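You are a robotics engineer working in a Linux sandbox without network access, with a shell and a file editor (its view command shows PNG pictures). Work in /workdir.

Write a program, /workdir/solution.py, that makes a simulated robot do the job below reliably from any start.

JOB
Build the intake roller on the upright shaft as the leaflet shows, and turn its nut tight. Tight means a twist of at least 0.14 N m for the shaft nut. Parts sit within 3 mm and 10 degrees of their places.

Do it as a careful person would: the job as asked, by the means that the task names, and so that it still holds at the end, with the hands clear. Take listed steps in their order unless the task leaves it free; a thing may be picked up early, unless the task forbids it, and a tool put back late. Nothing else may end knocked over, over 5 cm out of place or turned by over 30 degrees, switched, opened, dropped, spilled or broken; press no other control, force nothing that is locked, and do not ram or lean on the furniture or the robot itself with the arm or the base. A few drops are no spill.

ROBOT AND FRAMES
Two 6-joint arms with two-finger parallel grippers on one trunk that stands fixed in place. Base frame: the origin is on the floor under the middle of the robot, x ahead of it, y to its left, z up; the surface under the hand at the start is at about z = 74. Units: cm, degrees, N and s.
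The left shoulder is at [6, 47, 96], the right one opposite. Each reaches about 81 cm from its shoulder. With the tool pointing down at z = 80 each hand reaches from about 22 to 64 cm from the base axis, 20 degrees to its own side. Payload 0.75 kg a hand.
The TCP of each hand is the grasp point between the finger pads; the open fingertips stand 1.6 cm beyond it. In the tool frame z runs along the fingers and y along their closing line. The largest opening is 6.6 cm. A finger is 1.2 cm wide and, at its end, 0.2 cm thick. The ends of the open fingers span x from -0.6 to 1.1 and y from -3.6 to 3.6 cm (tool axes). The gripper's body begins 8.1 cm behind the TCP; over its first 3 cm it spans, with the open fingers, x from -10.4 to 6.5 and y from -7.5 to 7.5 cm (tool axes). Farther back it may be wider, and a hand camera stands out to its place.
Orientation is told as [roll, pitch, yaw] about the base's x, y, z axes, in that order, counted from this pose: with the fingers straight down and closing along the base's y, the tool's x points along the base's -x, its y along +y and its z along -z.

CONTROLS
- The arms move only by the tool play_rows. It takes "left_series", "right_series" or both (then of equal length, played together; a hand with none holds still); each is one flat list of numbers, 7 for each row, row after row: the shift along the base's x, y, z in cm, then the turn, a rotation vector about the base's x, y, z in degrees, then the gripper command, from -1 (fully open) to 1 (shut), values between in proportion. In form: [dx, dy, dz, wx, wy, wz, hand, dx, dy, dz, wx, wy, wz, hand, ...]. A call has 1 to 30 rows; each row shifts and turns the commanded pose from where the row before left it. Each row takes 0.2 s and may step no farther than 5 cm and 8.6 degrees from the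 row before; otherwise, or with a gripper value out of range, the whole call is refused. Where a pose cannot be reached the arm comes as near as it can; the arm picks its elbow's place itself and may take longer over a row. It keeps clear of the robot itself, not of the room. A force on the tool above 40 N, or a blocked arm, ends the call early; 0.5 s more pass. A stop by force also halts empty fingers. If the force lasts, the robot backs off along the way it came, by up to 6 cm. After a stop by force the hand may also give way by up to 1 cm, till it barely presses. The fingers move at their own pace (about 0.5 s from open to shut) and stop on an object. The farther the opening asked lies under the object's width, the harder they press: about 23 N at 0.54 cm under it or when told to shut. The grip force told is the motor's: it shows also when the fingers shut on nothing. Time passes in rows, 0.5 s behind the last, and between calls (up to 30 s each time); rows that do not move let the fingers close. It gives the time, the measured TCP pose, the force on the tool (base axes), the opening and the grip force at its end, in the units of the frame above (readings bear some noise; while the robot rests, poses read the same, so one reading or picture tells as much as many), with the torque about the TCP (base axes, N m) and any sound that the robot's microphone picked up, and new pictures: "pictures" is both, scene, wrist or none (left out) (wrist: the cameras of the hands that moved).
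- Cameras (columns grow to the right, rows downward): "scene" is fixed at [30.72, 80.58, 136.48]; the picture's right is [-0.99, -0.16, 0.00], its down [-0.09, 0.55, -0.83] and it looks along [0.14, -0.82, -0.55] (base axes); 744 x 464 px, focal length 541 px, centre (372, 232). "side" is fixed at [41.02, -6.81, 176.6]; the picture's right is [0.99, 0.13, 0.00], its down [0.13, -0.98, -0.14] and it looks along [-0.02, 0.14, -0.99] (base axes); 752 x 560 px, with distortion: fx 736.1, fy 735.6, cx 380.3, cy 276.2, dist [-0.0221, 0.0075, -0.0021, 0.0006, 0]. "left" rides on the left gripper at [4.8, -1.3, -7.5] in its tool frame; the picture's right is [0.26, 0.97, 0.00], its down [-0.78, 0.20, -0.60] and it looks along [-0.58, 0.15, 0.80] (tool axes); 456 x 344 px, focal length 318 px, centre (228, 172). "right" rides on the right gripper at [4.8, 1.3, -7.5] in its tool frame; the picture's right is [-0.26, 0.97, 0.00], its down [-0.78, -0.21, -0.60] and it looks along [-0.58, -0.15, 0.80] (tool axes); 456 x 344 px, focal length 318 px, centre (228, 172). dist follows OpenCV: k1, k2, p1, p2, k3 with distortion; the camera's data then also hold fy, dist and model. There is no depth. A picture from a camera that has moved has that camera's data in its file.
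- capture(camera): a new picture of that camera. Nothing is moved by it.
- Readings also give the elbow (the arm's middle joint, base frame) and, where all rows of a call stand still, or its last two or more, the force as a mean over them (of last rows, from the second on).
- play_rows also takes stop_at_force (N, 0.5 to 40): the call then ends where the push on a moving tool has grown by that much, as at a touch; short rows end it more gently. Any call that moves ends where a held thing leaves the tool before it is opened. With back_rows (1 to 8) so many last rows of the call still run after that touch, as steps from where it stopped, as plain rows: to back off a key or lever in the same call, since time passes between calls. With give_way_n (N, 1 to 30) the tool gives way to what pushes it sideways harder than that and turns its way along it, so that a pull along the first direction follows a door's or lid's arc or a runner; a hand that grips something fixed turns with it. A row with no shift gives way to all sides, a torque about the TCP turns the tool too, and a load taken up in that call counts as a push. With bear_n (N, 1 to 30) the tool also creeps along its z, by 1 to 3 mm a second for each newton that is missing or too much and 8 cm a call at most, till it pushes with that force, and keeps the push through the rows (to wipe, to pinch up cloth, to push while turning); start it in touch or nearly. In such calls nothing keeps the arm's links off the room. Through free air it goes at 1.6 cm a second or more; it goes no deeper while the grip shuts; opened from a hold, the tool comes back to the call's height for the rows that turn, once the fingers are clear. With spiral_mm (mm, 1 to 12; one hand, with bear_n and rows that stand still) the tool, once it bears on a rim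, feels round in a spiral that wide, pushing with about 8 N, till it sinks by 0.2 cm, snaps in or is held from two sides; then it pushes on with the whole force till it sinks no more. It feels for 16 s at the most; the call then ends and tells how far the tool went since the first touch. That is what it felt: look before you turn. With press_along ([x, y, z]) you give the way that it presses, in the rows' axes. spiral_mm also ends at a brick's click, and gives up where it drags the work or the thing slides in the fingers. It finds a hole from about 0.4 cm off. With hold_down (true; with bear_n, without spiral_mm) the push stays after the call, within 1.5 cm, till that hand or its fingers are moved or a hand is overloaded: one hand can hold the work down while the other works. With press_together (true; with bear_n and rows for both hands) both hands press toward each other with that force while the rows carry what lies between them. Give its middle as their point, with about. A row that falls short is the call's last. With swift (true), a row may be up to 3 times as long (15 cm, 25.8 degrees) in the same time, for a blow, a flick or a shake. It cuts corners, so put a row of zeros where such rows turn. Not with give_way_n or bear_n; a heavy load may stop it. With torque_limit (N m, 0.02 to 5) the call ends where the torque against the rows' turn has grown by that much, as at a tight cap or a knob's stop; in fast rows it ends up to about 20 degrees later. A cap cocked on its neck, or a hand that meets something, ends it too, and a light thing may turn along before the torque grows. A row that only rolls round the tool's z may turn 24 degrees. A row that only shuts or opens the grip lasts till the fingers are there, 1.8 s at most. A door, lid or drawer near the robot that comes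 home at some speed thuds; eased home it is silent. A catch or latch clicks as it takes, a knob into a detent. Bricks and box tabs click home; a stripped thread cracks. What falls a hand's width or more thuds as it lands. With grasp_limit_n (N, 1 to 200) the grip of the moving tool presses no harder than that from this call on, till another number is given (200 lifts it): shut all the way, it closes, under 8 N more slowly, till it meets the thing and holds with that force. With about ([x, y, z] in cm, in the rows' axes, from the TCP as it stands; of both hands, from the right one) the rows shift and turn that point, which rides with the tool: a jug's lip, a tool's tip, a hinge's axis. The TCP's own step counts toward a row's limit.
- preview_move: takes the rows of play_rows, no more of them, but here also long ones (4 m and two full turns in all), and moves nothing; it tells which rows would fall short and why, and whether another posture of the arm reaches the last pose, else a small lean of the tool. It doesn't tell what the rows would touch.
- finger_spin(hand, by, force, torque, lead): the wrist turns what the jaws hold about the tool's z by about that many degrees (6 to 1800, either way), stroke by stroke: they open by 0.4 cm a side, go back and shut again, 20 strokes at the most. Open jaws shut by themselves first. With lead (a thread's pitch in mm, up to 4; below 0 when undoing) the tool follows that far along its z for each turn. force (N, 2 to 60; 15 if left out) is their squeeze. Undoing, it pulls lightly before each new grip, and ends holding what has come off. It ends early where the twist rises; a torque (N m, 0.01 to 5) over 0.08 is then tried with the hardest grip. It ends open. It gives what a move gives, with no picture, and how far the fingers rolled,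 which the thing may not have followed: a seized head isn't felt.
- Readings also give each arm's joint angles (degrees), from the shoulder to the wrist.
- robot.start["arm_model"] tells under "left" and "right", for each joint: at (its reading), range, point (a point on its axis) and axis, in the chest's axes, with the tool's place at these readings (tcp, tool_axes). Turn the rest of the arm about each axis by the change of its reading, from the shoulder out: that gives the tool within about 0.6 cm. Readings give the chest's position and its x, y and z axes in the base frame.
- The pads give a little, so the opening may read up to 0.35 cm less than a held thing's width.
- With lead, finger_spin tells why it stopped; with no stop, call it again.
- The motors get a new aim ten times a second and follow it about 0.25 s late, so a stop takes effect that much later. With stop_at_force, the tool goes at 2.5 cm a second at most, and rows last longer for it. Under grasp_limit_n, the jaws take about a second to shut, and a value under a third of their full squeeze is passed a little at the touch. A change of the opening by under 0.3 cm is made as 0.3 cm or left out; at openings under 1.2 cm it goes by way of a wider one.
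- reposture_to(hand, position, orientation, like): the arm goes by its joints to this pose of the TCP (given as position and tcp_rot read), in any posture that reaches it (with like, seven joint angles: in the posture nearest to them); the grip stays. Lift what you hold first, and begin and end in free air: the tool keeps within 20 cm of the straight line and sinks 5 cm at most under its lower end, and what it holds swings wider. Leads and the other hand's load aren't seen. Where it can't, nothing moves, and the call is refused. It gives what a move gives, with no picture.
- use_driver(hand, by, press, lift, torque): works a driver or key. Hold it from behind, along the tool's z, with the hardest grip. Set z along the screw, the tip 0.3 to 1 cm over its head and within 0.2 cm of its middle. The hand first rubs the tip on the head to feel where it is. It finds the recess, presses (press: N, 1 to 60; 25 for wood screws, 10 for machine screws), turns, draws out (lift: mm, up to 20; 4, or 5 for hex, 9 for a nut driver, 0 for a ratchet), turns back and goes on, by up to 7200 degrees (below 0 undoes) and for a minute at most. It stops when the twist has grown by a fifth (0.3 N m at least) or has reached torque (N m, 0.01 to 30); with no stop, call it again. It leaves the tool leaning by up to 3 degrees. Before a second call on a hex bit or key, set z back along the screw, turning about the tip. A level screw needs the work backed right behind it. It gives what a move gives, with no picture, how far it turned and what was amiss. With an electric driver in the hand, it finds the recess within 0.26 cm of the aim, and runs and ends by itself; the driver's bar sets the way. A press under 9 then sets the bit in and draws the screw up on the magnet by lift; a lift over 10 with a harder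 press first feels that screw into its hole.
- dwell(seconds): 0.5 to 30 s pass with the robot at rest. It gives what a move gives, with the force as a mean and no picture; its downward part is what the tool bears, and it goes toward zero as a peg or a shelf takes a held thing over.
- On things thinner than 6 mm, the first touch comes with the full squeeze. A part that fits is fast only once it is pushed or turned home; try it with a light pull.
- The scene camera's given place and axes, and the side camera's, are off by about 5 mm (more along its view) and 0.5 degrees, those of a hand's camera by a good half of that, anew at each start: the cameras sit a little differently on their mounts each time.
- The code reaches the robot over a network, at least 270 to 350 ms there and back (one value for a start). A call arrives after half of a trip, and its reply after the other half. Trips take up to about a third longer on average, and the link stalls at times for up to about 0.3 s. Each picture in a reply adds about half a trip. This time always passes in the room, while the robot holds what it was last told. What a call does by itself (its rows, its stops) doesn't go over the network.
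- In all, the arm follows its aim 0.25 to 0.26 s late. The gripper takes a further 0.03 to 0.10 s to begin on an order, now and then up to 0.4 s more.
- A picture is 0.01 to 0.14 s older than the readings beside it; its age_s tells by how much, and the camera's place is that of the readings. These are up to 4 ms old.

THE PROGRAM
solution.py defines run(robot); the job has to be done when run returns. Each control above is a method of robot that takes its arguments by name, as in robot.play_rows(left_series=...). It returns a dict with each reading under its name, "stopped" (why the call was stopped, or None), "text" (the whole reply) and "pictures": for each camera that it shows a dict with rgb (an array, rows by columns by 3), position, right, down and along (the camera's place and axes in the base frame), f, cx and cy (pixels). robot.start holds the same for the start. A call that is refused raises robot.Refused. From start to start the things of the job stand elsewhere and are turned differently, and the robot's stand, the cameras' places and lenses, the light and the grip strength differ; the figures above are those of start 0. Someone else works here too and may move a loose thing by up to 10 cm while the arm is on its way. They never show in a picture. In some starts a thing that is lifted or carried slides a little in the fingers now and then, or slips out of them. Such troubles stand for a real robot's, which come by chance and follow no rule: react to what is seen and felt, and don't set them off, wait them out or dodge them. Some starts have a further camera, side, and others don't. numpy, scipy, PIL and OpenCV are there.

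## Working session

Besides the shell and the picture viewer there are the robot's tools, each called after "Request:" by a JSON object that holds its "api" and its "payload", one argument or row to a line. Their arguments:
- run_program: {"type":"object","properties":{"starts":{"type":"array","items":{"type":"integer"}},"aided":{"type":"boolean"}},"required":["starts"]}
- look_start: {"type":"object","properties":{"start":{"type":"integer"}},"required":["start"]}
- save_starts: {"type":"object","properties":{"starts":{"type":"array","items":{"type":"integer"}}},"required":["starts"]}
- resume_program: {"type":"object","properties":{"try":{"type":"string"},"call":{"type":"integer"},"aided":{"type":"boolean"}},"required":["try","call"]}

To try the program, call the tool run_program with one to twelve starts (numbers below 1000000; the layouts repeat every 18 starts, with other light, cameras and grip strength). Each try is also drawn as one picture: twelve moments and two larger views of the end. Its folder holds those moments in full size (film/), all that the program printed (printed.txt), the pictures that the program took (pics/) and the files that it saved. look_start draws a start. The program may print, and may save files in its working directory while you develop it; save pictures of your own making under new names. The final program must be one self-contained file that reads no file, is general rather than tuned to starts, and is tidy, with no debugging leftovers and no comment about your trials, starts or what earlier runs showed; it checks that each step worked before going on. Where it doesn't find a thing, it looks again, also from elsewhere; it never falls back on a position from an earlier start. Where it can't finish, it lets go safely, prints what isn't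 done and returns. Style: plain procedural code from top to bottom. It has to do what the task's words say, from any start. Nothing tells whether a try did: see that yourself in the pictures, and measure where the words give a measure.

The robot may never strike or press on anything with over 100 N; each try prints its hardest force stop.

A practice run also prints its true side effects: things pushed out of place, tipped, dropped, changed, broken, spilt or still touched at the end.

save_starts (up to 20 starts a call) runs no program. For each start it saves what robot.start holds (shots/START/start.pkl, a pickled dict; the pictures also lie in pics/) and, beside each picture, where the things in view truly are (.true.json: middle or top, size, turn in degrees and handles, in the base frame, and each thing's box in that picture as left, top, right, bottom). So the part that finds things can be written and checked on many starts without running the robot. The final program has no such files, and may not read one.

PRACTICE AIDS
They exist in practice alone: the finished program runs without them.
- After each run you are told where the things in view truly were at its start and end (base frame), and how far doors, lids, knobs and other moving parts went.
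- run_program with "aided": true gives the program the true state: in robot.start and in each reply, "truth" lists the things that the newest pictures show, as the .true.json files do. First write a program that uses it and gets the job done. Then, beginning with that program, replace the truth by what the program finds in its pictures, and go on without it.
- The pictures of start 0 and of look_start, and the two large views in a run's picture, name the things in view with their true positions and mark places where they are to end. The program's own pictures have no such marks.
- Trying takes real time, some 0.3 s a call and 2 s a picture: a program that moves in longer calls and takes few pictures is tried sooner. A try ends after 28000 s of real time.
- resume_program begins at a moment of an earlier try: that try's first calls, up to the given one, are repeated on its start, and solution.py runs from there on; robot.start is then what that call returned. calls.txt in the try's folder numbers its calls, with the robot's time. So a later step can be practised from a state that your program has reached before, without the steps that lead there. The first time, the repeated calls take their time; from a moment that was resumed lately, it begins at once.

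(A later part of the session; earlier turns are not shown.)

```bash
cd /workdir && cat src/d_vision.py src/d_wfind.py
```

```text
# ---------------------------------------------------------------- the parts' shapes
# A part's frame has its origin in the middle of its underside, z up and x towards a flat of its bore.
# A part that looks different when turned over has that shape as "over".

def ring(radius, z, count=36):
    """Edge samples of a circle, as rows of point and tangent."""
    a = np.linspace(0, 2 * np.pi, count, endpoint=False)
    return np.c_[radius * np.cos(a), radius * np.sin(a), np.full(count, z), -np.sin(a), np.cos(a), np.zeros(count)]


def line(a, b, count):
    a, b = np.array(a, float), np.array(b, float)
    return np.c_[a + np.outer((np.arange(count) + 0.7) / (count + 0.4), b - a),
                 np.tile((b - a) / np.linalg.norm(b - a), (count, 1))]


def repeated(corners, z, count, times=6):
    """Edge samples of a level chain of corners that is repeated round the axis."""
    chain = np.vstack([line([*a, z], [*b, z], count) for a, b in zip(corners, corners[1:])])
    return np.vstack([(chain.reshape(-1, 3) @ about(2, 360 * k / times).T).reshape(-1, 6) for k in range(times)])


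def hexagon(apothem, z, count=6):
    return repeated([(apothem, -apothem / np.sqrt(3)), (apothem, apothem / np.sqrt(3))], z, count)


def wall(radius, low, high, eye):
    """What shows of an upright cylinder below its top: the near half of its foot and its two flanks."""
    foot = ring(radius, low)
    edges = [foot[foot[:, :2] @ eye[:2] > 1.05 * radius ** 2]]
    if np.hypot(*eye[:2]) > 1.5 * radius and high - low > 0.4:
        for way in (-1, 1):
            a = np.arctan2(eye[1], eye[0]) + way * np.arccos(radius / np.hypot(*eye[:2]))
            x, y = radius * np.cos(a), radius * np.sin(a)
            edges.append(line([x, y, low], [x, y, high], 4))
    return np.vstack(edges)


ORDER = ["pulley", "spacer", "wheel", "spacer", "star", "spacer", "wheel", "bearing", "nut"]
BORE = 0.675
STAR_ARM = [(1.0, -0.53), (2.75, -0.24), (2.86, 0.0), (2.75, 0.24), (1.0, 0.53)]
WINDOW = [(1.24, -0.37), (1.24, 0.37), (2.01, 0.83), (2.17, 0.0), (2.01, -0.83), (1.24, -0.37)]
SHAPES = {
    "pulley": {"radius": 2.15, "height": 1.7, "hex": True, "walls": [(2.15, 0.0, 0.12)],
               "top": np.vstack([ring(2.15, 1.7, 48), hexagon(BORE, 1.7, 7)])},
    "spacer": {"radius": 1.1, "height": 1.6, "hex": False, "walls": [(1.08, 0.0, 1.6)],
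               "top": np.vstack([ring(1.08, 1.6), ring(0.78, 1.6)])},
    "wheel": {"radius": 2.54, "height": 2.0, "hex": True, "walls": [(2.54, 0.0, 2.0)],
              "top": np.vstack([ring(2.54, 2.0, 48), hexagon(BORE, 2.0, 5), repeated(WINDOW, 2.0, 3)])},
    "star": {"radius": 2.88, "height": 1.4, "hex": True, "walls": [],
             "top": np.vstack([repeated(STAR_ARM[:2], 1.4, 8), repeated(STAR_ARM[1:4], 1.4, 1),
                               repeated(STAR_ARM[3:], 1.4, 8), hexagon(BORE, 1.4, 5)])},
    "bearing": {"radius": 1.43, "height": 0.9, "hex": True, "walls": [(1.58, 0.0, 0.15)],
                "top": np.vstack([ring(1.41, 0.9), ring(1.21, 0.9), ring(0.92, 0.9), hexagon(BORE, 0.9, 7)]),
                "over": {"walls": [(1.41, 0.0, 0.75)],
                         "top": np.vstack([ring(1.58, 0.9), ring(1.21, 0.9), ring(0.92, 0.9), hexagon(BORE, 0.9, 7)])}},
    "nut": {"radius": 1.28, "height": 1.3, "hex": False, "walls": [(1.27, 0.3, 1.3)],
            "top": np.vstack([ring(1.27, 1.3, 48), ring(0.415, 1.3, 24)]),
            "over": {"walls": [(1.27, 0.0, 1.0), (0.75, 1.0, 1.3)],
                     "top": np.vstack([ring(1.27, 1.0, 48), ring(0.415, 1.3, 24)])}},
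}
PLATE, SHAFT_FLAT, STUB_RADIUS = 4.1, 0.635, 0.38
COLLAR_TOP, HEX_TOP, SHAFT_TIP = 3.6, 16.05, 17.4
NUT_START, PITCH, HARD_GRIP = 17.2, 0.125, 40
NUT_GRIP, SEATED, TIGHT = 2.48, 0.1, 0.14
LEAFLET_SLOPE, LEAFLET_HEIGHT = 0.55, 27.0


def outline(kind, eye):
    """The edges of a part that show from the eye, both in the part's frame."""
    if kind == "plate":
        return np.vstack([repeated([(PLATE, -PLATE), (PLATE, PLATE)], 0.6, 20, 4), ring(1.3, COLLAR_TOP, 24)])
    if kind == "shaft":
        corners = np.array([about(2, 30 + 60 * k)[:2, 0] for k in range(6)]) * SHAFT_FLAT / np.cos(np.pi / 6)
        across = np.cross(np.c_[corners, np.zeros(6)], eye)[:, 2] / np.linalg.norm(corners - eye[:2], axis=1)
        shown = {np.argmax(across), np.argmin(across), *np.flatnonzero(corners @ eye[:2] > 0.3 * np.hypot(*eye[:2]))}
        rim = hexagon(SHAFT_FLAT, HEX_TOP, 5)
        return np.vstack([line([*corners[k], HEX_TOP - 5], [*corners[k], HEX_TOP], 16) for k in shown]
                         + [rim[rim[:, :2] @ eye[:2] > 0], ring(0.25, SHAFT_TIP, 16),
                            wall(STUB_RADIUS, HEX_TOP + 0.3, SHAFT_TIP - 0.2, eye)[-8:]])
    shape, flip, lift = SHAPES[kind], np.ones(3), np.zeros(3)
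    if eye[2] < shape["height"] / 2:
        shape, flip, lift = shape.get("over", shape), np.array([1, -1, -1]), shape["height"] * UP
    edges = np.vstack([shape["top"]] + [wall(*cylinder, eye * flip + lift) for cylinder in shape["walls"]])
    return np.c_[edges[:, :3] * flip + lift, edges[:, 3:] * flip]


# ---------------------------------------------------------------- fitting a shape to pictures

def sample(image, pixels, outside=0):
    """Interpolate an image at an array of pixels."""
    flat = pixels.reshape(-1, 2)
    rows = np.resize(flat, (-(-len(flat) // 1024), 1024, 2)).astype(np.float32)
    values = cv2.remap(image, rows, None, cv2.INTER_LINEAR, borderValue=(outside,) * 4)
    return values.reshape(-1, *image.shape[2:])[:len(flat)].reshape(pixels.shape[:-1] + image.shape[2:])


def edge_strength(view, pixels, normals):
    """How sharply the picture changes across the given normals, more than along them."""
    if "slopes" not in view:
        study(view)
    x, y = (sample(slope, pixels) for slope in view["slopes"])
    across = np.linalg.norm(x * normals[..., :1] + y * normals[..., 1:], axis=-1)
    along = np.linalg.norm(y * normals[..., :1] - x * normals[..., 1:], axis=-1)
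    return np.maximum(across - 0.7 * along, 0)


def in_sight(view, pixels):
    return sample(view["clear"].astype(np.float32), pixels) > 0.99


def draw(view, edges, frames):
    """The pixels and normals of edge samples, for each of several poses of their part."""
    points = edges[:, :3] @ frames[:, :3, :3].transpose(0, 2, 1) + frames[:, None, :3, 3]
    pixels = project(view, points)
    along = project(view, points + 0.02 * edges[:, 3:] @ frames[:, :3, :3].transpose(0, 2, 1)) - pixels
    return pixels, along[..., ::-1] * [-1, 1] / (np.linalg.norm(along, axis=-1, keepdims=True) + 1e-9)


def past_shaft(view, points):
    """Which points the shaft does not hide, in a view that knows where it stands."""
    if "shaft" not in view:
        return np.ones(len(points), bool)
    eye = view["pose"][:3, 3]
    share = (view["shaft"][2] + HEX_TOP - points[:, 2]) / np.maximum(eye[2] - points[:, 2], 1)
    sights = points[:, None] + np.linspace(0.1, 1, 10)[:, None] * (share[:, None] * (eye - points))[:, None]
    return (np.linalg.norm((sights - view["shaft"])[..., :2], axis=2).min(axis=1) > 0.7) | (share < 0)


def edges_for(view, kind, frame):
    edges = outline(kind, carry(np.linalg.inv(frame), view["pose"][:3, 3]))
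    return edges[past_shaft(view, carry(frame, edges[:, :3]))]


def nudged(frame, changes, axes=np.eye(3), pivot=0.0):
    """Poses shifted along and turned about the axes, by rows of six, round a point on the part's own axis."""
    changes = np.atleast_2d(changes)
    frames = np.tile(np.eye(4), (len(changes), 1, 1))
    frames[:, :3, :3] = turn(changes[:, 3:] @ axes.T) @ frame[:3, :3]
    frames[:, :3, 3] = carry(frame, pivot * UP) + changes[:, :3] @ axes.T - pivot * frames[:, :3, 2]
    return frames


def lattice(*ranges):
    """All rows of six within the given (half width, step) pairs; 0 stands for no range."""
    steps = [np.arange(-round(r[0] / r[1]), round(r[0] / r[1]) + 1) * r[1] if r else [0.0] for r in ranges]
    return np.stack(np.meshgrid(*steps), axis=-1).reshape(-1, 6)


def edge_score(views, kind, frames, every=1):
    """For each pose: how much of the outline lies on edges in the pictures, from 0 to 1."""
    total, count = np.zeros(len(frames)), np.full(len(frames), 5.0)
    for view in views:
        pixels, normals = draw(view, edges_for(view, kind, frames[len(frames) // 2])[::every], frames)
        strength, seen = edge_strength(view, pixels, normals), in_sight(view, pixels)
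        total += (seen * strength / (strength + 0.25)).sum(axis=1)
        count += seen.sum(axis=1)
    return total / count


def refine(views, kind, frame, change, spread, axes=np.eye(3), pivot=0.0):
    """Draw the outline onto the nearest edges. Gives the change of pose and the share of edges found."""
    spread = np.maximum(spread, 1e-4)
    change, found = np.array(change, float), np.zeros(1)
    for span in (3.0, 2.5, 2.0, 1.5, 1.5, 1.5):
        frames = nudged(frame, change + np.vstack([np.zeros(6), np.eye(6) * 0.01]), axes, pivot)
        steps = np.linspace(-span, span, 25)
        slopes, gaps, peaks = [], [], []
        for view in views:
            pixels, normals = draw(view, edges_for(view, kind, frames[0]), frames)
            seen = in_sight(view, pixels[0])
            if not seen.any():
                continue
            pixels, normal = pixels[:, seen], normals[0, seen]
            profile = edge_strength(view, pixels[0][:, None] + steps[:, None] * normal[:, None], normal[:, None])
            summit = np.zeros(profile.shape, bool)
            summit[:, 1:-1] = (profile[:, 1:-1] >= profile[:, 2:]) & (profile[:, 1:-1] > profile[:, :-2])
            best = np.argmax(summit * np.sqrt(profile) * np.exp(-0.5 * (steps / span) ** 2), axis=1)
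            peaks.append((summit * profile)[np.arange(len(best)), best])
            gaps.append(steps[best])
            slopes.append(((pixels[1:] - pixels[0]) * normal).sum(axis=2).T / 0.01)
        if not slopes:
            break
        slope, gap, peak = np.vstack(slopes), np.concatenate(gaps), np.concatenate(peaks)
        weight = peak / (peak + 0.25) / (1 + (gap / (0.4 * span)) ** 2) * 0.5
        change += np.linalg.solve(slope.T @ (slope * weight[:, None]) + np.diag(spread ** -2.0),
                                  slope.T @ (weight * gap) - change / spread ** 2)
        found = (peak > 0.1) & (abs(gap) < 1.0)
    return change, found.mean()


def fit(views, kind, frame, changes, spread, axes=np.eye(3), pivot=0.0):
    """The best of the tried changes of a part's pose, refined. Gives the pose and the share of edges found."""
    scores = np.concatenate([edge_score(views, kind, nudged(frame, some, axes, pivot))
                             for some in np.array_split(changes, 1 + len(changes) // 1500)])
    change, support = refine(views, kind, frame, changes[np.argmax(scores)], spread, axes, pivot)
    return nudged(frame, change, axes, pivot)[0], support


def yaw_of(frame):
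    return np.degrees(np.arctan2(frame[1, 0], frame[0, 0]))


# ---------------------------------------------------------------- finding things by their colour
# A tint is log(red / green), log(blue / green) and log(green), counted from those of the bare table.
# For each thing: the tint of its top, the spread of that tint, and the radii between which it shows.

LOOKS = {
    "wheel": ((-0.70, -0.17, -0.2), (0.18, 0.20, 0.60), (0.7, 2.4)),
    "star": ((0.37, -0.33, -0.3), (0.13, 0.20, 0.60), (0.7, 1.7)),
    "pulley": ((-0.16, 0.33, 0.1), (0.08, 0.11, 0.45), (0.9, 2.0)),
    "nut": ((0.04, -0.42, -0.25), (0.10, 0.15, 0.50), (0.5, 1.15)),
    "spacer": ((-0.05, 0.15, -1.2), (0.15, 0.25, 0.35), (0.5, 1.0)),
    "bearing": ((0.08, 0.27, -0.25), (0.22, 0.11, 0.45), (0.75, 1.35)),
    "plate": ((-0.24, 0.43, -0.65), (0.14, 0.18, 0.50), (1.5, 3.9)),
    "table": ((0.0, 0.0, -0.1), (0.07, 0.11, 0.60), (0.0, 5.0)),
}
# From close by, a ring on each part's top has one plain colour: its tint, the spread and the ring's radius.
MARKS = {
    "wheel": ((-0.70, -0.18, -0.35), (0.18, 0.20, 0.60), 2.36),
    "star": ((0.38, -0.35, -0.55), (0.13, 0.20, 0.60), 0.95),
    "pulley": ((-0.16, 0.33, 0.0), (0.10, 0.13, 0.45), 1.6),
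    "nut": ((0.05, -0.45, -0.27), (0.10, 0.15, 0.50), 0.85),
    "spacer": ((-0.12, 0.27, -1.45), (0.15, 0.22, 0.50), 0.93),
    "bearing": ((0.50, 0.24, -1.0), (0.25, 0.20, 0.55), 1.06),
}
CELL = 0.2


def tints(rgb):
    red, green, blue = np.log(cv2.GaussianBlur(rgb.astype(np.float32), (0, 0), 0.7) + 6).transpose(2, 0, 1)
    return np.dstack([red - green, blue - green, green])


def table_tint(views):
    """The hue of the wooden table in the pictures of one camera: the commonest of the bright, warm ones."""
    found = np.vstack([tints(view["rgb"])[::4, ::4].reshape(-1, 3) for view in views])
    found = found[(found[:, 1] < np.percentile(found[:, 1], 40)) & (found[:, 2] > np.percentile(found[:, 2], 30))]
    return np.median(found[:, :2], axis=0)


def study(view, deepest=1.6):
    """Add to a view its tints and its slopes of brightness, both freed of the table's shadows up to some depth."""
    found = tints(view["rgb"]) - np.r_[view["wood"], 0].astype(np.float32)
    soft = cv2.GaussianBlur(found, (0, 0), 2)
    wooden = np.linalg.norm(soft[..., :2], axis=2) < 0.14
    light = np.percentile(soft[..., 2][wooden] if wooden.mean() > 0.02 else soft[..., 2], 60)
    window = np.ones((2 * int(2.2 * view["f"] / max(view["pose"][2, 3] - TABLE, 12)) + 1,) * 2, np.uint8)
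    shade = light - cv2.morphologyEx(np.where(wooden, soft[..., 2], np.float32(-9)), cv2.MORPH_CLOSE, window)
    shade = cv2.GaussianBlur(np.where(shade < deepest, np.maximum(shade, 0), 0).astype(np.float32), (0, 0), 3)
    found[..., 2] += shade - light
    soft = cv2.GaussianBlur(np.sqrt(view["rgb"].astype(np.float32) + 4), (0, 0), 0.9)
    view["tints"] = found
    view["slopes"] = [cv2.Sobel(soft, -1, *way) * np.exp(0.75 * shade)[..., None] / 8 for way in ((1, 0), (0, 1))]


def likeness(view, kind):
    """For each pixel, from 0 to 1, how much its colour is that of the thing."""
    if "tints" not in view:
        study(view)
    tint, spread = np.float32(LOOKS[kind][:2])
    return np.exp(-0.5 * (((view["tints"] - tint) / spread) ** 2).sum(axis=2))


def ring_mean(image, weight, inner, outer):
    steps = np.arange(-int(outer / CELL), int(outer / CELL) + 1) * CELL
    radii = np.hypot(steps[:, None], steps)
    mask = ((radii >= inner) & (radii <= outer)).astype(np.float32)
    total, count = (cv2.filter2D(layer, -1, mask / mask.sum(), borderType=cv2.BORDER_CONSTANT)
                    for layer in (image * weight, weight))
    return total / np.maximum(count, 0.7)


def colour_map(views, kind, middle, size, height):
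    """A level grid round the middle, how much each cell looks like the thing and like the table, and if it was seen."""
    xs, ys = (np.arange(c - half, c + half, CELL) for c, half in zip(middle, size))
    grid = np.stack([*np.meshgrid(xs, ys, indexing="ij"), np.full((len(xs), len(ys)), height)], axis=-1)
    total = np.zeros((len(xs), len(ys), 3), np.float32)
    for view in views:
        pixels = project(view, grid)
        layers = np.dstack([likeness(view, kind), likeness(view, "table"), np.ones(view["clear"].shape, np.float32)])
        weight = in_sight(view, pixels) / ((grid - view["pose"][:3, 3]) ** 2).sum(axis=2)
        total += weight[..., None] * sample(layers, pixels)
    like, wood, seen = (total / (total[..., 2:] + 1e-9)).transpose(2, 0, 1)
    return grid, like, wood, seen


def blobs(views, kind, middle, size, table):
    """The (score, place) of patches with a thing's colour and size, the best first."""
    radius, height = (PLATE + 0.6, 0.6) if kind == "plate" else (SHAPES[kind]["radius"], SHAPES[kind]["height"])
    grid, like, wood, seen = colour_map(views, kind, middle, size, table + height)
    score = ring_mean(like, seen, *LOOKS[kind][2]) - ring_mean(like, seen, radius + 0.4, radius + 1.4)
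    score *= np.clip(0.4 + ring_mean(wood, seen, radius + 0.8, radius + 2), 0, 1)
    width = 2 * int(radius / CELL) + 1
    peaks = (score > 0.15) & (score == cv2.dilate(score, np.ones((width, width))))
    return sorted(((s, np.r_[p[:2], table]) for s, p in zip(score[peaks], grid[peaks])), key=lambda b: -b[0])[:8]


def shows_table(view, kind, frame):
    """How much the bare table shows where the top of a part at this pose should."""
    face = np.vstack([ring(r, SHAPES[kind]["height"], 16)[:, :3] for r in np.linspace(*LOOKS[kind][2], 5)[1:-1]])
    pixels = project(view, carry(frame, face))
    return (sample(likeness(view, "table"), pixels) * in_sight(view, pixels)).mean()


def marked(view, kind, frames):
    """For each pose, from 0 to 1: how much the ring on the part's top has its colour where it is in sight."""
    tint, spread, radius = MARKS[kind]
    points = ring(radius, SHAPES[kind]["height"], 24)[:, :3] @ frames[:, :3, :3].transpose(0, 2, 1) + frames[:, None, :3, 3]
    pixels = project(view, points)
    seen = in_sight(view, pixels) & past_shaft(view, points.reshape(-1, 3)).reshape(len(frames), -1)
    like = np.exp(-0.5 * (((sample(view["tints"], pixels) - tint) / spread) ** 2).sum(axis=2))
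    return (like * seen).sum(axis=1) / np.maximum(seen.sum(axis=1), 8)


def rated(views, kind, frame, support):
    """A fitted pose with its rating: from 0 to 1, how well both edges and colour agree with the pictures."""
    return frame, support * np.sqrt(np.mean([marked(view, kind, frame[None]) for view in views]))


def is_seated(scene, frame):
    return frame[2, 3] < scene["shaft"][2, 3] + stack_top(scene) + 0.2 and frame[2, 2] > 0.99


def fit_threaded(view, kind, scene):
    """The pose of a part that is on the shaft, and its rating; in doubt it has come down on the stack."""
    found = [(None, 0.0)]
    tries = lattice((0.12, 0.06), (0.12, 0.06), (0.36, 0.06), 0, 0, (30, 7.5) if SHAPES[kind]["hex"] else 0)
    for height in np.arange(stack_top(scene), SHAFT_TIP + 0.2, 0.6):
        frame = on_shaft(scene, height)
        if marked(view, kind, nudged(frame, lattice((0.1, 0.1), (0.1, 0.1), (0.3, 0.1), 0, 0, 0))).max() > 0.3:
            found.append(rated([view], kind, *fit([view], kind, frame, tries, [0.08, 0.08, 30, 0.5, 0.5, 300])))
    return max(found, key=lambda f: f[1] and f[1] * (1.3 if is_seated(scene, f[0]) else 1))


def nearest_views(views, point, count=6):
    showing = [view for view in views if in_sight(view, project(view, [point + UP]))[0]]
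    return sorted(showing, key=lambda view: np.linalg.norm(view["pose"][:3, 3] - point))[:count]


def fit_near(views, kind, frame, reach=0.4):
    """The pose of a part that rests near the given one, and the share of its edges found."""
    tries = lattice((reach, 0.08), (reach, 0.08), 0, 0, 0, (30, 6) if SHAPES[kind]["hex"] else 0)
    tries[:, 3:] = tries[:, 5:] * frame[:3, 2]
    spread = [2, 2, 0.08, 0, 0, 100] if frame[2, 2] > 0.9999 else [2, 2, 0.15, 10, 10, 10]
    return fit(views, kind, frame, tries, spread, pivot=SHAPES[kind]["height"] / 2)


def tilt_of(kind, frame):
    """The angle by which a part is off from standing the right way up."""
    return np.degrees(np.arccos(np.clip(frame[2, 2] if "over" in SHAPES[kind] else abs(frame[2, 2]), -1, 1)))


def stands(scene, kind, frame):
    return tilt_of(kind, frame) < 5 and middle_of(kind, frame)[2] < scene["table"] + SHAPES[kind]["height"] / 2 + 0.35


def depth_below(kind, axis):
    """How far a part with this axis reaches below its middle."""
    return SHAPES[kind]["height"] / 2 * abs(axis[2]) + SHAPES[kind]["radius"] * np.hypot(axis[0], axis[1])


def middle_of(kind, frame):
    return carry(frame, SHAPES[kind]["height"] / 2 * UP)


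def rough_poses(views, kind, point, floor, tilts, step):
    """The poses at the given tilts, near a point and above a floor, that agree best with blurred pictures."""
    found = []
    for tilt in tilts:
        count = 1 + int(27 * np.sin(np.radians(tilt)))
        shifts = lattice((1.2, step), (1.2, step), (step if 45 < tilt < 135 else 0.9, step), 0, 0, 0)
        shifts[:, 2] -= shifts[:, 2].min()
        for way in np.arange(count) * 360 / count:
            for yaw in range(0, 60 if kind == "star" else 1, 15):
                axes = about(2, way) @ about(1, tilt) @ about(2, yaw - way)
                middle = np.r_[point[:2], floor + depth_below(kind, axes[:, 2])]
                frames = nudged(pose(middle - SHAPES[kind]["height"] / 2 * axes[:, 2], axes), shifts)
                scores = edge_score(views, kind, frames, 2)
                found.append((scores.max(), frames[np.argmax(scores)]))
    return [frame for _, frame in sorted(found, key=lambda f: -f[0])[:6]]


def fit_any_way(views, kind, point, floor):
    """The pose of a part that stands, leans or lies near a point and above a floor, and the share of its edges found."""
    shape = SHAPES[kind]
    step, yaws = 0.1 + 0.08 * shape["radius"], lattice(0, 0, 0, 0, 0, (30, 5) if shape["hex"] else 0)
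    near = lattice((step, step / 2), (step, step / 2), (step, step / 2), (6, 6), (6, 6), 0)
    for view in views:
        if "slopes" not in view:
            study(view)
    soft = [dict(view, slopes=[3 * cv2.GaussianBlur(s, (0, 0), 10 * step) for s in view["slopes"]]) for view in views]
    found = []
    for tilts in [(0,), (12, 24), (78, 90)] + [(102,), (156, 168), (180,)] * ("over" in shape):
        for frame in rough_poses(soft, kind, point, floor, tilts, step):
            for changes in (yaws, near, yaws):
                frame, support = fit(views, kind, frame, changes, [1, 1, 1, 20, 20, 50], frame[:3, :3], shape["height"] / 2)
            sunk = floor + depth_below(kind, frame[:3, 2]) - middle_of(kind, frame)[2]
            found.append((support * edge_score(views, kind, frame[None])[0] * np.clip(1.15 - sunk, 0, 1), frame, support))
    DEV.append(found)  #DEV
    return max(found, key=lambda f: f[0])[1:]


def leaflet_foot(scene, y):
    return scene["back"][0] + scene["back"][1] * np.clip(y - scene["shaft"][1, 3], -25, 25)


def find_leaflet(scene, spots):
    """The foot of the leaflet behind the shaft, as its x there and its slope along y."""
    x, y, z = (spots - scene["shaft"][:3, 3]).T
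    foot = spots[:, 0] - LEAFLET_SLOPE * z
    behind = (z > 2.5) & (x > 10) & (abs(y) < 22)
    if behind.sum() < 15:
        return np.array([scene["shaft"][0, 3] + 16, 0.0])
    line = least_squares(lambda p: np.r_[p[0] + p[1] * y[behind] - foot[behind], 5 * p[1]],
                         [np.median(foot[behind]), 0], loss="cauchy", f_scale=0.5).x
    return line - [0.4, 0]


def find_stand(views, table):
    """The pose of the shaft's stand: the blue plate that has the shaft rising from its middle."""
    found = []
    for score, place in blobs(views, "plate", (42, 0), (24, 42), table)[:3]:
        near = nearest_views(views, place, 10)
        frame, support = fit(near, "plate", pose(place), lattice((0.8, 0.1), (0.8, 0.1), 0, 0, 0, (4, 2)), [2, 2, 0.05, 0, 0, 3])
        say('plate', round(score, 2), frame[:3, 3], round(support, 2))
        found.append((score * support, frame))
    if not found or max(rate for rate, _ in found) < 0.1:
        return None
    return max(found, key=lambda f: f[0])[1]


def missing(scene, kind):
    return ORDER.count(kind) - [part["kind"] for part in scene["loose"] + scene["stack"]].count(kind)


def is_accounted_for(scene, kind, place):
    """Whether what looks like a part of a kind at this place is already known to be something else."""
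    known = [middle_of(part["kind"], part["frame"]) for part in scene["loose"]] + scene["strangers"].get(kind, [])
    return place[0] > leaflet_foot(scene, place[1]) or any(np.linalg.norm((place - other)[:2]) < 1.6 for other in known)


def find_parts(views, scene, kind, middle, size):
    """The (rating, part) for all in the given area that looks like a standing part of a kind, the best first."""
    found = []
    for score, place in blobs(views, kind, middle, size, scene["table"]):
        if not is_accounted_for(scene, kind, place) and abs(place - scene["shaft"][:3, 3])[:2].max() > PLATE + 0.5:
            frame, support = fit_near(nearest_views(views, place), kind, pose(place))
            say('  blob', kind, round(score, 2), frame[:3, 3], round(support, 2))
            found.append((score * support * (support > 0.5), {"kind": kind, "frame": frame}))
    return sorted(found, key=lambda f: -f[0])


def take_stock(views, scene, kinds, middle, size):
    """Forget the parts in whose place the bare table shows, and find the missing ones of some kinds that stand.
    What else looks like a kind of part, when all of them are first found, belongs to other jobs and is noted."""
    def gone(part):
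        near = nearest_views(views, part["frame"][:3, 3], 3)
        return len(near) > 0 and np.mean([shows_table(view, part["kind"], part["frame"]) for view in near]) > 0.36

    scene["loose"] = [part for part in scene["loose"] if not gone(part)]
    for kind in kinds:
        count = missing(scene, kind)
        found = find_parts(views, scene, kind, middle, size) if count > 0 else []
        scene["loose"] += [part for rate, part in found[:count] if rate > 0.12]
        if missing(scene, kind) == 0:
            scene["strangers"].setdefault(kind, [part["frame"][:3, 3] for _, part in found[count:]])


def bare_places(views, scene):
    """Places with bare table all round them."""
    grid, _, wood, seen = colour_map(views, "table", scene["shaft"][:2, 3], (25, 25), scene["table"])
    return grid[::12, ::12][ring_mean(wood, seen, 0, 4.5)[::12, ::12] > 0.5]
```

```bash
cd /workdir && cat src/e_plan.py src/dev.py src/t_drop.py src/t_main.py mk.sh
```

```text
# ---------------------------------------------------------------- keeping clear
# Boxes (x, x, y, y, z, z) in the tool's frame; a finger's are counted outwards from its pad.

BODY = [(-3.4, 2.8, -7.5, 7.5, -12, -8.1), (-3, 3, -3, 3, -22, -12), (-10.6, -5.5, -2.4, 2.4, -13, -8),
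        (-6, -2, -2, 2, -13.5, -10), (3.7, 6.6, -2.6, 2.6, -10, -6.8)]
FINGER = [(-2.5, 2.5, 0, 4, -8.1, -5.5), (-2.3, 2.6, 0, 2.5, -5.5, -2), (-1.2, 1.7, 0, 1.2, -2, 0.6),
          (-0.6, 1.1, 0, 0.4, 0.6, 1.6)]
DECK_EDGE, DECK_TOP = 15.0, 83.3
YAW_STEP = 7.5
LEANS = range(-35, 46, 5)
JOINT_RANGE = np.array([[-170, -20, 29, -150, 20, -168], [170, 105, 150, 150, 120, 168]])


def hand_boxes(width):
    one = np.array(FINGER) + np.array([0, 0, 1, 1, 0, 0]) * width / 2
    other = one[:, [0, 1, 3, 2, 4, 5]] * [1, 1, -1, -1, 1, 1]
    return np.vstack([BODY, one[:2], other[:2], one[2:], other[2:]]).reshape(-1, 3, 2)


def obstacles(scene, leave=None):
    """Balls (x, y, z, radius) that fill the shaft with its stack, the loose parts and the deck's edge."""
    x, y, z = scene["shaft"][:3, 3]
    balls = [[(x, y, z + h, 0.75) for h in np.arange(SHAFT_TIP - 0.7, 0, -0.7)],
             [(DECK_EDGE - 0.5, k, DECK_TOP - 0.5, 1.8) for k in np.arange(-60, 60, 1.5)],
             [(x + i, y + j, z + 0.3, 0.6) for i in np.linspace(-3.6, 3.6, 6) for j in np.linspace(-3.6, 3.6, 6)]]
    for part in scene["loose"] + scene["stack"]:
        if part is not leave:
            shape = SHAPES[part["kind"]]
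            rim = carry(part["frame"], ring(shape["radius"] - 0.4, shape["height"] - 0.4, 14)[:, :3])
            balls.append(np.c_[rim, np.full(len(rim), 0.5)])
    return np.vstack(balls)


def in_reach(joints):
    return bool(np.all((joints >= JOINT_RANGE[0]) & (joints <= JOINT_RANGE[1])))


def clearance(arm, scene, joints, boxes, balls):
    """The least gap between hand or forearm and the surroundings; the fingertips may come near the table."""
    tool, elbow = forward(arm, joints + arm["offsets"])
    tool = shifted(tool, arm["shift"])
    local = carry(np.linalg.inv(tool), balls[:, :3])
    near = np.linalg.norm(local - [0, 0, -8], axis=1) < 20
    beyond = abs(local[near, None] - boxes.mean(axis=2)) - np.ptp(boxes, axis=2) / 2
    gaps = np.linalg.norm(np.maximum(beyond, 0), axis=2) - balls[near, 3:]
    forearm = np.linspace(elbow, tool[:3, 3] - arm["links"][2] * tool[:3, 2], 12)
    corners = carry(tool, np.stack([boxes[:, range(3), list(k)] for k in np.ndindex(2, 2, 2)], axis=1))
    heights = corners[..., 2] - scene["table"]
    board = (leaflet_foot(scene, corners[..., 1]) + LEAFLET_SLOPE * heights - corners[..., 0]) / np.hypot(1, LEAFLET_SLOPE)
    return min(gaps.min(initial=9), np.linalg.norm(forearm - balls[0, :3], axis=1).min() - 5,
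               heights[:len(BODY) + 4].min(), heights.min() + 2, np.maximum(board, heights - LEAFLET_HEIGHT).min())


def joint_path(arm, stations, step=3.0):
    """Joint readings along straight lines between the stations, at most a step or 7 degrees apart."""
    path = []
    for a, b in zip(stations, stations[1:]):
        tools = np.array([forward(arm, q)[0] for q in np.linspace(a, b, 5)])
        length = np.linalg.norm(np.diff(tools[:, :3, 3], axis=0), axis=1).max() * 4
        angle = np.linalg.norm(turn_of(tools[1:, :3, :3] @ tools[:-1, :3, :3].transpose(0, 2, 1)), axis=1).max() * 4
        path += list(np.linspace(a, b, 2 + int(max(length / step, angle / 7)))[1:])
    return path


def low_ways(arm, start, goal):
    """Pairs of stations that keep a load low over the table till it is beside its goal."""
    low, high = tool_at(arm, start)[:3, 3], tool_at(arm, goal)
    back = np.degrees(np.arctan2(*(low - high[:3, 3])[1::-1]))
    sides = [(far, about(2, back + way)[:, 0]) for way in (0, 40, -40, 80, -80) for far in (9, 12, 15)]
    pairs = [[joints_for(arm, shifted(high, shift)) for shift in (far * side + (low[2] + 1.5 - high[2, 3]) * UP, 6 * side)]
             for far, side in sides]
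    return [pair for pair in pairs if high[2, 3] > low[2] + 8 and all(in_reach(joints) for joints in pair)]


def find_route(arm, scene, start, goal, boxes, margin):
    """Stations between two joint readings that keep a margin: low with a load, straight, or by points higher up.
    None if there are none."""
    balls = obstacles(scene)
    ends = [clearance(arm, scene, joints, boxes, balls) for joints in (start, goal)]
    top = scene["table"] + SHAFT_TIP + 7
    detours = []
    for joints in (start, goal):
        tool = tool_at(arm, joints)
        rise = max(top - tool[2, 3], 1.0)
        shifts = [rise * UP] + [rise * UP + far * about(2, way)[:, 0] for far in (5, 10) for way in range(0, 360, 45)]
        detours.append([q for q in (joints_for(arm, shifted(tool, shift)) for shift in shifts) if in_reach(q)])

    def clear(stations):
        for joints in joint_path(arm, stations, 1.5):
            wanted = min([margin] + [gap - 0.2 + 0.04 * margin * np.linalg.norm(joints - end)
                                     for gap, end in zip(ends, (start, goal))])
            if clearance(arm, scene, joints, boxes, balls) < wanted:
                return False
        return True

    for vias in (low_ways(arm, start, goal) if arm["load"] is not None else []) + [[]]:
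        if clear([start, *vias, goal]):
            say('  low way', len(vias)) if arm["load"] is not None else None
            return [start, *vias, goal]
    out = next((q for q in detours[0] if clear([start, q])), None)
    back = next((q for q in detours[1] if clear([q, goal])), None)
    for vias in ([out], [back], [out, back], [out, joints_for(arm, home(arm)), back]):
        if all(via is not None for via in vias) and clear([start, *vias, goal]):
            return [start, *vias, goal]
    return None


def home(arm):
    return pose([24, 38 * arm["sign"], 106], leaning(0, 0))


def own_boxes(arm):
    """The hand's boxes, and one for the part that it holds."""
    boxes = hand_boxes(arm["width"])
    if arm["load"] is None:
        return boxes
    shape = SHAPES[arm["load"]["kind"]]
    rims = carry(arm["load"]["held"], np.vstack([ring(shape["radius"], z, 12)[:, :3] for z in (0, shape["height"])]))
    return np.concatenate([boxes, [np.c_[rims.min(axis=0), rims.max(axis=0)]]])


def travel(robot, arm, scene, tool):
    """Go to a true pose by a clear path."""
    if arm["unsure"]:
        reposture(robot, arm, arm["aim"])
    for margin in (2.4, 1.5, 0.6):
        stations = find_route(arm, scene, inverse(arm, arm["read"]), joints_for(arm, tool), own_boxes(arm), margin)
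        if stations is not None:
            say('travel', len(stations), margin, tool[:3, 3])
            return follow(robot, arm, joint_path(arm, stations))
    raise Mishap("there is no clear path for the %s arm" % arm["side"])


def go_home(robot, arm, scene):
    if np.linalg.norm(true_tool(arm)[:3, 3] - home(arm)[:3, 3]) > 3:
        travel(robot, arm, scene, home(arm))


# ---------------------------------------------------------------- choosing poses

def lies(frame):
    return abs(frame[2, 2]) < 0.7


def grasp_pose(frame, kind, heading, lean):
    """The tool's pose with the fingertips round a part, just above its underside."""
    axes = leaning(heading, lean)
    c, s = np.cos(np.radians(lean)), abs(np.sin(np.radians(lean)))
    below = min(SHAPES[kind]["radius"], 1.3) if lies(frame) else SHAPES[kind]["height"] / 2
    through = 0.85 if kind == "nut" and frame[2, 2] > 0.7 else max(below, 0.6)
    point = middle_of(kind, frame) + (through - below) * UP
    return pose(point - (0.3 + 1.6 * c + 0.7 * s - through) / c * axes[:, 2], axes)


def headings_for(kind, frame):
    """The headings at which the fingers close across a part's axis; on the star they meet two of its tips."""
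    if lies(frame):
        return [np.degrees(np.arctan2(frame[1, 2], frame[0, 2])) + way for way in (0, 180)]
    headings = yaw_of(frame) + 30 + np.arange(0, 360, 60 if kind == "star" else 15)
    return [heading for heading in headings if abs(about(2, heading)[:, 1] @ frame[:3, 2]) < 0.24]


def opening_for(kind):
    return min(2 * SHAPES[kind]["radius"] + 1.8, FULL_OPENING)


def on_shaft(scene, height, yaw=0.0):
    return pose(scene["shaft"][:3, 3] + height * UP, about(2, yaw))


def stack_top(scene):
    return COLLAR_TOP + sum(SHAPES[part["kind"]]["height"] for part in scene["stack"])


def bearing_of(arm, point):
    return np.degrees(np.arctan2(*(point - arm["shoulder"])[1::-1]))


def rating(arm, scene, tool, rises, boxes, balls, bend=0):
    """How good a pose is, raised by each of the rises: roomy and well within reach. None if it won't do."""
    all_joints = [joints_for(arm, shifted(tool, rise * UP)) for rise in rises]
    if not all(in_reach(joints) and joints[2] > bend for joints in all_joints):
        return None
    gap = min(clearance(arm, scene, joints, boxes, balls) for joints in all_joints)
    if gap < 0.6:
        return None
    joints = all_joints[-1]
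    return min(gap, 2.0) + min(joints[2], 45) / 8 + min(joints[4], 45) / 30 - abs(joints[5]) / 150


def best_of(options):
    """The best of some tuples that begin with a rating, or None."""
    return max((option for option in options if option[0] is not None), key=lambda option: option[0], default=None)


def vantage(arm, scene, point, distances, swing=0):
    """A clear pose from which the camera looks down on a point, from the first of the distances if that goes well."""
    boxes, balls = hand_boxes(FULL_OPENING), obstacles(scene)
    options = [(-99, None)]
    for distance in distances:
        target = carry(arm["camera"], distance * np.array([0, -0.2, 0.98]))
        for aside in (0, -25, 25, -50, 50):
            for lean in range(-10, 41, 10):
                axes = leaning(bearing_of(arm, point) + swing + aside, lean)
                tool = pose(point - axes @ target, axes)
                rate = rating(arm, scene, tool, (0,), boxes, balls)
                if rate is not None and clearance(arm, scene, joints_for(arm, tool), boxes, balls) > 1.8:
                    options.append((rate - abs(lean - 5) / 12 - abs(aside) / 30 - (distance - distances[0]) / 5, tool))
    return best_of(options)[1]


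def grasps(arm, scene, part, leans):
    """The usable (rating, heading, lean) for a loose part, the best first."""
    kind, frame = part["kind"], part["frame"]
    boxes, balls = hand_boxes(opening_for(kind)), obstacles(scene, part)
    found = [(rating(arm, scene, grasp_pose(frame, kind, heading, lean), (0, 4), boxes, balls), heading, lean)
             for heading in headings_for(kind, frame) for lean in leans]
    return sorted([(rate - abs(lean) / 20 + scene["whim"] * np.sin(heading + lean + scene["whim"]), heading, lean)
                   for rate, heading, lean in found if rate is not None], reverse=True)


def held_by(part, heading, lean):
    return np.linalg.inv(grasp_pose(part["frame"], part["kind"], heading, lean)) @ part["frame"]


def best_yaw(arm, scene, kind, held):
    """The (rating, yaw) at which a part, held so, goes onto the shaft best. None if it can't be taken there."""
    boxes, balls = hand_boxes(2 * SHAPES[kind]["radius"]), obstacles(scene)
    yaws = yaw_of(scene["shaft"]) + np.arange(0, 360, 60 if SHAPES[kind]["hex"] else 15)
    return best_of((rating(arm, scene, on_shaft(scene, SHAFT_TIP + 0.5, yaw) @ np.linalg.inv(held), (0, 1.5),
                           boxes, balls, 33), yaw) for yaw in yaws)


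def turning_room(arm, scene, held, most):
    """The longest run of falling yaws, up to so many degrees, through which the nut can be turned."""
    boxes, balls = hand_boxes(opening_for("nut")), obstacles(scene)[1:]
    yaws = np.arange(360, -360, -YAW_STEP)
    rates = [rating(arm, scene, on_shaft(scene, NUT_START, yaw) @ np.linalg.inv(held), (0,), boxes, balls, 36)
             for yaw in yaws[:len(yaws) // 2]] * 2
    for count in range(int(most / YAW_STEP) + 1, 6, -1):
        runs = [(min(rates[k:k + count]), k) for k in range(len(yaws) - count) if None not in rates[k:k + count]]
        if runs:
            return yaws[max(runs)[1]:][:count]
    return yaws[:0]


def allowed(robot, arm, tool):
    """Whether the robot lets the hand come down to a true pose, if that is near its own body."""
    if tool[0, 3] > DECK_EDGE + 14:
        return True
    for shift in ([-0.3, 0, -0.5], [-0.3, 0, 4]):
        aim = shifted(forward(arm, joints_for(arm, tool) + arm["lag"].mean(axis=0))[0], shift)
        row = [*(aim - arm["aim"])[:3, 3], *turn_of(aim[:3, :3] @ arm["aim"][:3, :3].T), arm["grip"]]
        if "no clear posture" in robot.preview_move(**{arm["side"] + "_series": [float(x) for x in row]})["text"]:
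            return False
    return True


def direct_grasps(arm, scene, part):
    """The (rating, heading, lean) with which the arm can both pick a part up and put it on the shaft, the best first."""
    leans = range(scene["nut lean"] if part["kind"] == "nut" else 0, max(31, scene["nut lean"] + 1), 5)
    options, found = grasps(arm, scene, part, leans), []
    for lean in leans:
        for rate, heading, _ in [option for option in options if option[2] == lean][:4]:
            placing = best_yaw(arm, scene, part["kind"], held_by(part, heading, lean))
            if placing is not None:
                found.append((rate + placing[0], heading, lean))
    return sorted(found, reverse=True)


def resting_leans(kind, held):
    """The (tilt of the part, lean of the hand) at which a part, held so, may be set down, the most upright first."""
    return sorted((tilt_of(kind, leaning(0, lean) @ held[:3, :3]), lean) for lean in LEANS)


def on_table(kind, held, place, axes):
    """The tool's pose with these axes at which a part, held so, is over a place and it or the fingers are at the table."""
    frame = pose(np.zeros(3), axes) @ held
    x, y, z = middle_of(kind, frame)
    lowest = min(z - depth_below(kind, frame[:3, 2]), 1.6 * axes[2, 2] - 0.7 * abs(axes[2, 0]) - 0.2)
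    return pose(place - [x, y, lowest], axes)


def resting_pose(arm, scene, kind, held, near):
    """A free place from which the builder can take a part to the shaft, and the tool's axes that set it down there
    as upright as may be. None if there is none."""
    builder = scene["builder"]
    taken = [(scene["shaft"][:3, 3], 11)] + [(part["frame"][:3, 3], 7) for part in scene["loose"]]
    places = [p for p in scene["bare"] if p[0] > DECK_EDGE + 13 and all(np.linalg.norm(p - q) > room for q, room in taken)]
    places.sort(key=lambda p: np.linalg.norm(p - near) + 3 * max(np.hypot(*(p - builder["shoulder"])[:2]), 52))
    boxes, balls = hand_boxes(opening_for(kind)), obstacles(scene)
    for _, lean in resting_leans(kind, held)[:4]:
        for place in places:
            tools = [on_table(kind, held, place, leaning(heading, lean)) for heading in range(0, 360, 20)]
            best = best_of((rating(arm, scene, tool, (0, 4), boxes, balls, 35), tool) for tool in tools)
            if best is not None and direct_grasps(
                    builder, scene, {"kind": kind, "frame": pose(place, about(2, yaw_of(best[1] @ held)))}):
                return place, best[1][:3, :3]
    return None


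def relay_grasp(robot, arms, scene, part):
    """An arm, a heading and a lean with which a part can be set upright within the builder's reach."""
    kind, frame = part["kind"], part["frame"]
    without = dict(scene, loose=[other for other in scene["loose"] if other is not part])
    options = [(rate - max(resting_leans(kind, held_by(part, heading, lean))[0][0], 20) / 4, heading, lean, k)
               for k, arm in enumerate(arms) for lean in LEANS for rate, heading, _ in grasps(arm, scene, part, [lean])[:3]]
    for _, heading, lean, k in sorted(options, reverse=True):
        if (allowed(robot, arms[k], grasp_pose(frame, kind, heading, lean))
                and resting_pose(arms[k], without, kind, held_by(part, heading, lean), frame[:3, 3]) is not None):
            return arms[k], heading, lean
    raise Trouble("the %s cannot be reached" % kind)
import pickle as _pk, time as _tm
class Spy:
    """dev only: logs all calls"""
    def __init__(s, robot):
        s._r = robot; s.start = robot.start; s.log = [('start', {}, s.thin(robot.start))]; s.Refused = robot.Refused
        _SPY[:] = [s]
    def thin(s, r):
        return dict(r, pictures={k: {a: b for a, b in p.items() if a != 'rgb'} for k, p in (r.get('pictures') or {}).items()})
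    def __getattr__(s, name):
        f = getattr(s._r, name)
        def g(**kw):
            fake = name == 'play_rows' and s.inject(kw)
            r = f(**kw)
            if fake and not r['stopped']: r = dict(r, stopped='dev drop')
            pass; s.log.append((name, kw, s.thin(r)))
            for l in r['text'].split('\n'):
                if l.startswith('heard'): say('HEARD', l)
            return r
        return g
    drop_in = None
    def inject(s, kw):
        if s.drop_in is None: return False
        for arm in s.arms:
            key = arm['side'] + '_series'
            if key in kw and arm['load'] is not None:
                rows = np.reshape(kw[key], (-1, 7))
                if s.drop_in >= len(rows):
                    s.drop_in -= len(rows); return False
                rows = np.vstack([rows, [0, 0, 0, 0, 0, 0, 1]])[:s.drop_in + 2]
                rows[s.drop_in:, 6] = max(1 - 2 * (arm['width'] + 0.9) / 6.6, -1)
                kw[key] = np.vstack([rows, [0, 0, 0, 0, 0, 0, 1]])[-30:].ravel().tolist()
                say('INJECT', arm['load']['kind'], true_tool(arm)[:3, 3], s.drop_in); s.drop_in = None
                return True
        return False
    def save(s):
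        _pk.dump(s.log, open('log.pkl', 'wb'))
_f, _SPY = [], []
QUIET = True
def say(*a):
    if not _f: _f.append(open('dbg.txt', 'w'))
    if a and isinstance(a[0], str) and a[0][:3].isupper() and _SPY: a = a + ('@%d' % (_BASE[0] + len(_SPY[0].log) - 1), _tm.strftime('%H:%M'))
    print(*a, file=_f[0], flush=True)
np.set_printoptions(precision=2, suppress=True, linewidth=200)
KEEP = []
def keep(view, kind, frame):
    v = slim(view); v['rgb'] = cv2.imencode('.png', v['rgb'], [cv2.IMWRITE_PNG_COMPRESSION, 1])[1]; v['clear'] = np.packbits(v['clear'] > 0)
    KEEP.append((v, kind, frame)); say('   keep', len(KEEP) - 1)
def unkeep(v):
    rgb = cv2.imdecode(v['rgb'], 1)
    return dict(v, rgb=rgb, clear=np.unpackbits(v['clear'])[:rgb[..., 0].size].reshape(rgb.shape[:2]) > 0)
def checkpoint(robot, name, state):
    say('CHECKPOINT', name)
    _pk.dump(state, open('ck_%s.pkl' % name, 'wb'))
_BASE = [0]
def finish(robot):
    _pk.dump(KEEP, open('keep.pkl', 'wb')); robot.save()
def extra(r): return [l[:200] for l in r['text'].split('\n') if not l.startswith(('right_', 'chest', 'left_', 'time'))]
def slim(v): return {k: x for k, x in v.items() if k in ('rgb', 'f', 'side', 'wood', 'centre', 'clear', 'joints', 'tool', 'pose')}
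def dev_probe(robot, arm, on):
    if on and 'truth' in robot.start:
        r = play(robot, arm, [], rest=1, pictures='both')
        say('    truth', [(t['name'], t['yaw']) for t in r['truth'] if t['name'] in ('shaft nut', 'roller shaft', 'roller bearing', 'belt pulley')], 'twist %.2f' % arm['twist'])
def dev_undo(robot, arm, tools):
    if 'truth' not in robot.start: return
    say('UNDO')
    path = [joints_for(arm, t) for t in tools]
    follow(robot, arm, path[1:7]); steer(robot, arm, tools[6]); steer(robot, arm, tools[6]); shut(robot, arm, 40); dev_probe(robot, arm, True)
    for k in (5, 4, 3, 2, 1, 0, 1, 2, 3, 4, 5, 6, 7):
        follow(robot, arm, [path[k]]); say('  k', k, 'twist %.2f' % arm['twist']); dev_probe(robot, arm, True)
    let_go(robot, arm, opening_for('nut')); dev_probe(robot, arm, True)
def dev_truth(robot):
    if 'truth' in robot.start:
        r = robot.capture(camera='scene')
        say('TRUTH', [(t['name'], t['centre'], t['tilt']) for t in r.get('truth', []) if t['name'] in ('belt pulley', 'black spacer', 'green intake wheel', 'orange star wheel', 'roller bearing', 'shaft nut')])
NAMES = {'belt pulley': 'pulley', 'black spacer': 'spacer', 'green intake wheel': 'wheel', 'orange star wheel': 'star', 'roller bearing': 'bearing', 'shaft nut': 'nut'}
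def dev_odd(robot, scene):
    """the true parts that are neither standing on the table nor seated"""
    seen = {}
    for cam in ('scene',):
        for t in robot.capture(camera=cam).get('truth', []):
            if t['name'] in NAMES: seen[tuple(t['centre'])] = t
    odd = []
    for c, t in seen.items():
        k = NAMES[t['name']]; low = c[2] - SHAPES[k]['height'] / 2 - 74
        on = np.hypot(*(np.array(c) - scene['shaft'][:3, 3])[:2]) < 0.8
        if t['tilt'] > 4 and abs(t['tilt'] - 180) > 4 or t['tilt'] > 90 and k in ('bearing', 'nut') or (low > 0.25 and not on) or (on and low > stack_top(scene) + 0.3 and k != 'nut'): odd.append(t)
    return odd, list(seen.values())
DEV = []
_S = {}
def dev_truth(robot):
    scene = _S['scene']
    odd, every = dev_odd(robot, scene)
    moved = [(NAMES[t['name']], t['centre'], t['tilt']) for t in every if not any(np.linalg.norm(np.array(t['centre']) - c) < 0.3 for c in _S['was'])]
    say('LANDED', 'odd' if odd else 'fine', moved, 'shaft', scene['shaft'][:2, 3], 'stack', stack_top(scene))
def run(robot):
    robot = Spy(robot)  #DEV
    arms = [make_arm(robot.start, side) for side in ("left", "right")]
    scene = {"loose": [], "stack": [], "strangers": {}, "whim": 0.0}
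    robot.arms = arms; _S.update(arms=arms, scene=scene)
    rng = np.random.default_rng(int(abs(robot.start['left_position'][0]) * 1000) + 1)
    try:
        get_to_know(robot, arms, scene)
        scene["last seen"] = scene["shaft"][:3, 3]
        measure_shaft(robot, scene)
        for k, kind in enumerate(list(ORDER)):
            checkpoint(robot, str(k), (arms, scene))  #DEV
            _S['was'] = [np.array(t['centre']) for t in dev_odd(robot, scene)[1]]
            robot.drop_in = int(rng.integers(8, 30)) if rng.random() < 0.6 or k >= 7 else None
            if kind == 'nut':
                globals()['tighten'] = lambda *a: 0.0
            add_part(robot, arms, scene, kind)
        for arm in arms:
            go_home(robot, arm, scene)
    except (Trouble, Mishap) as trouble:
        print("Not done:", trouble)
    finally:
        finish(robot)
def run(robot):
    robot = Spy(robot)  #DEV
    arms = [make_arm(robot.start, side) for side in ("left", "right")]
    scene = {"loose": [], "stack": [], "strangers": {}, "whim": 0.0}
    try:
        get_to_know(robot, arms, scene)
        scene["last seen"] = scene["shaft"][:3, 3]
        measure_shaft(robot, scene)
        for k, kind in enumerate(ORDER):
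            checkpoint(robot, str(k), (arms, scene))  #DEV
            add_part(robot, arms, scene, kind)
        for arm in arms:
            go_home(robot, arm, scene)
    except (Trouble, Mishap) as trouble:
        print("Not done:", trouble)
    finally:
        finish(robot)
#!/bin/sh
cd /workdir && cat src/[a-r]_*.py src/dev.py src/$1 > solution.py && python3 -m py_compile solution.py
```

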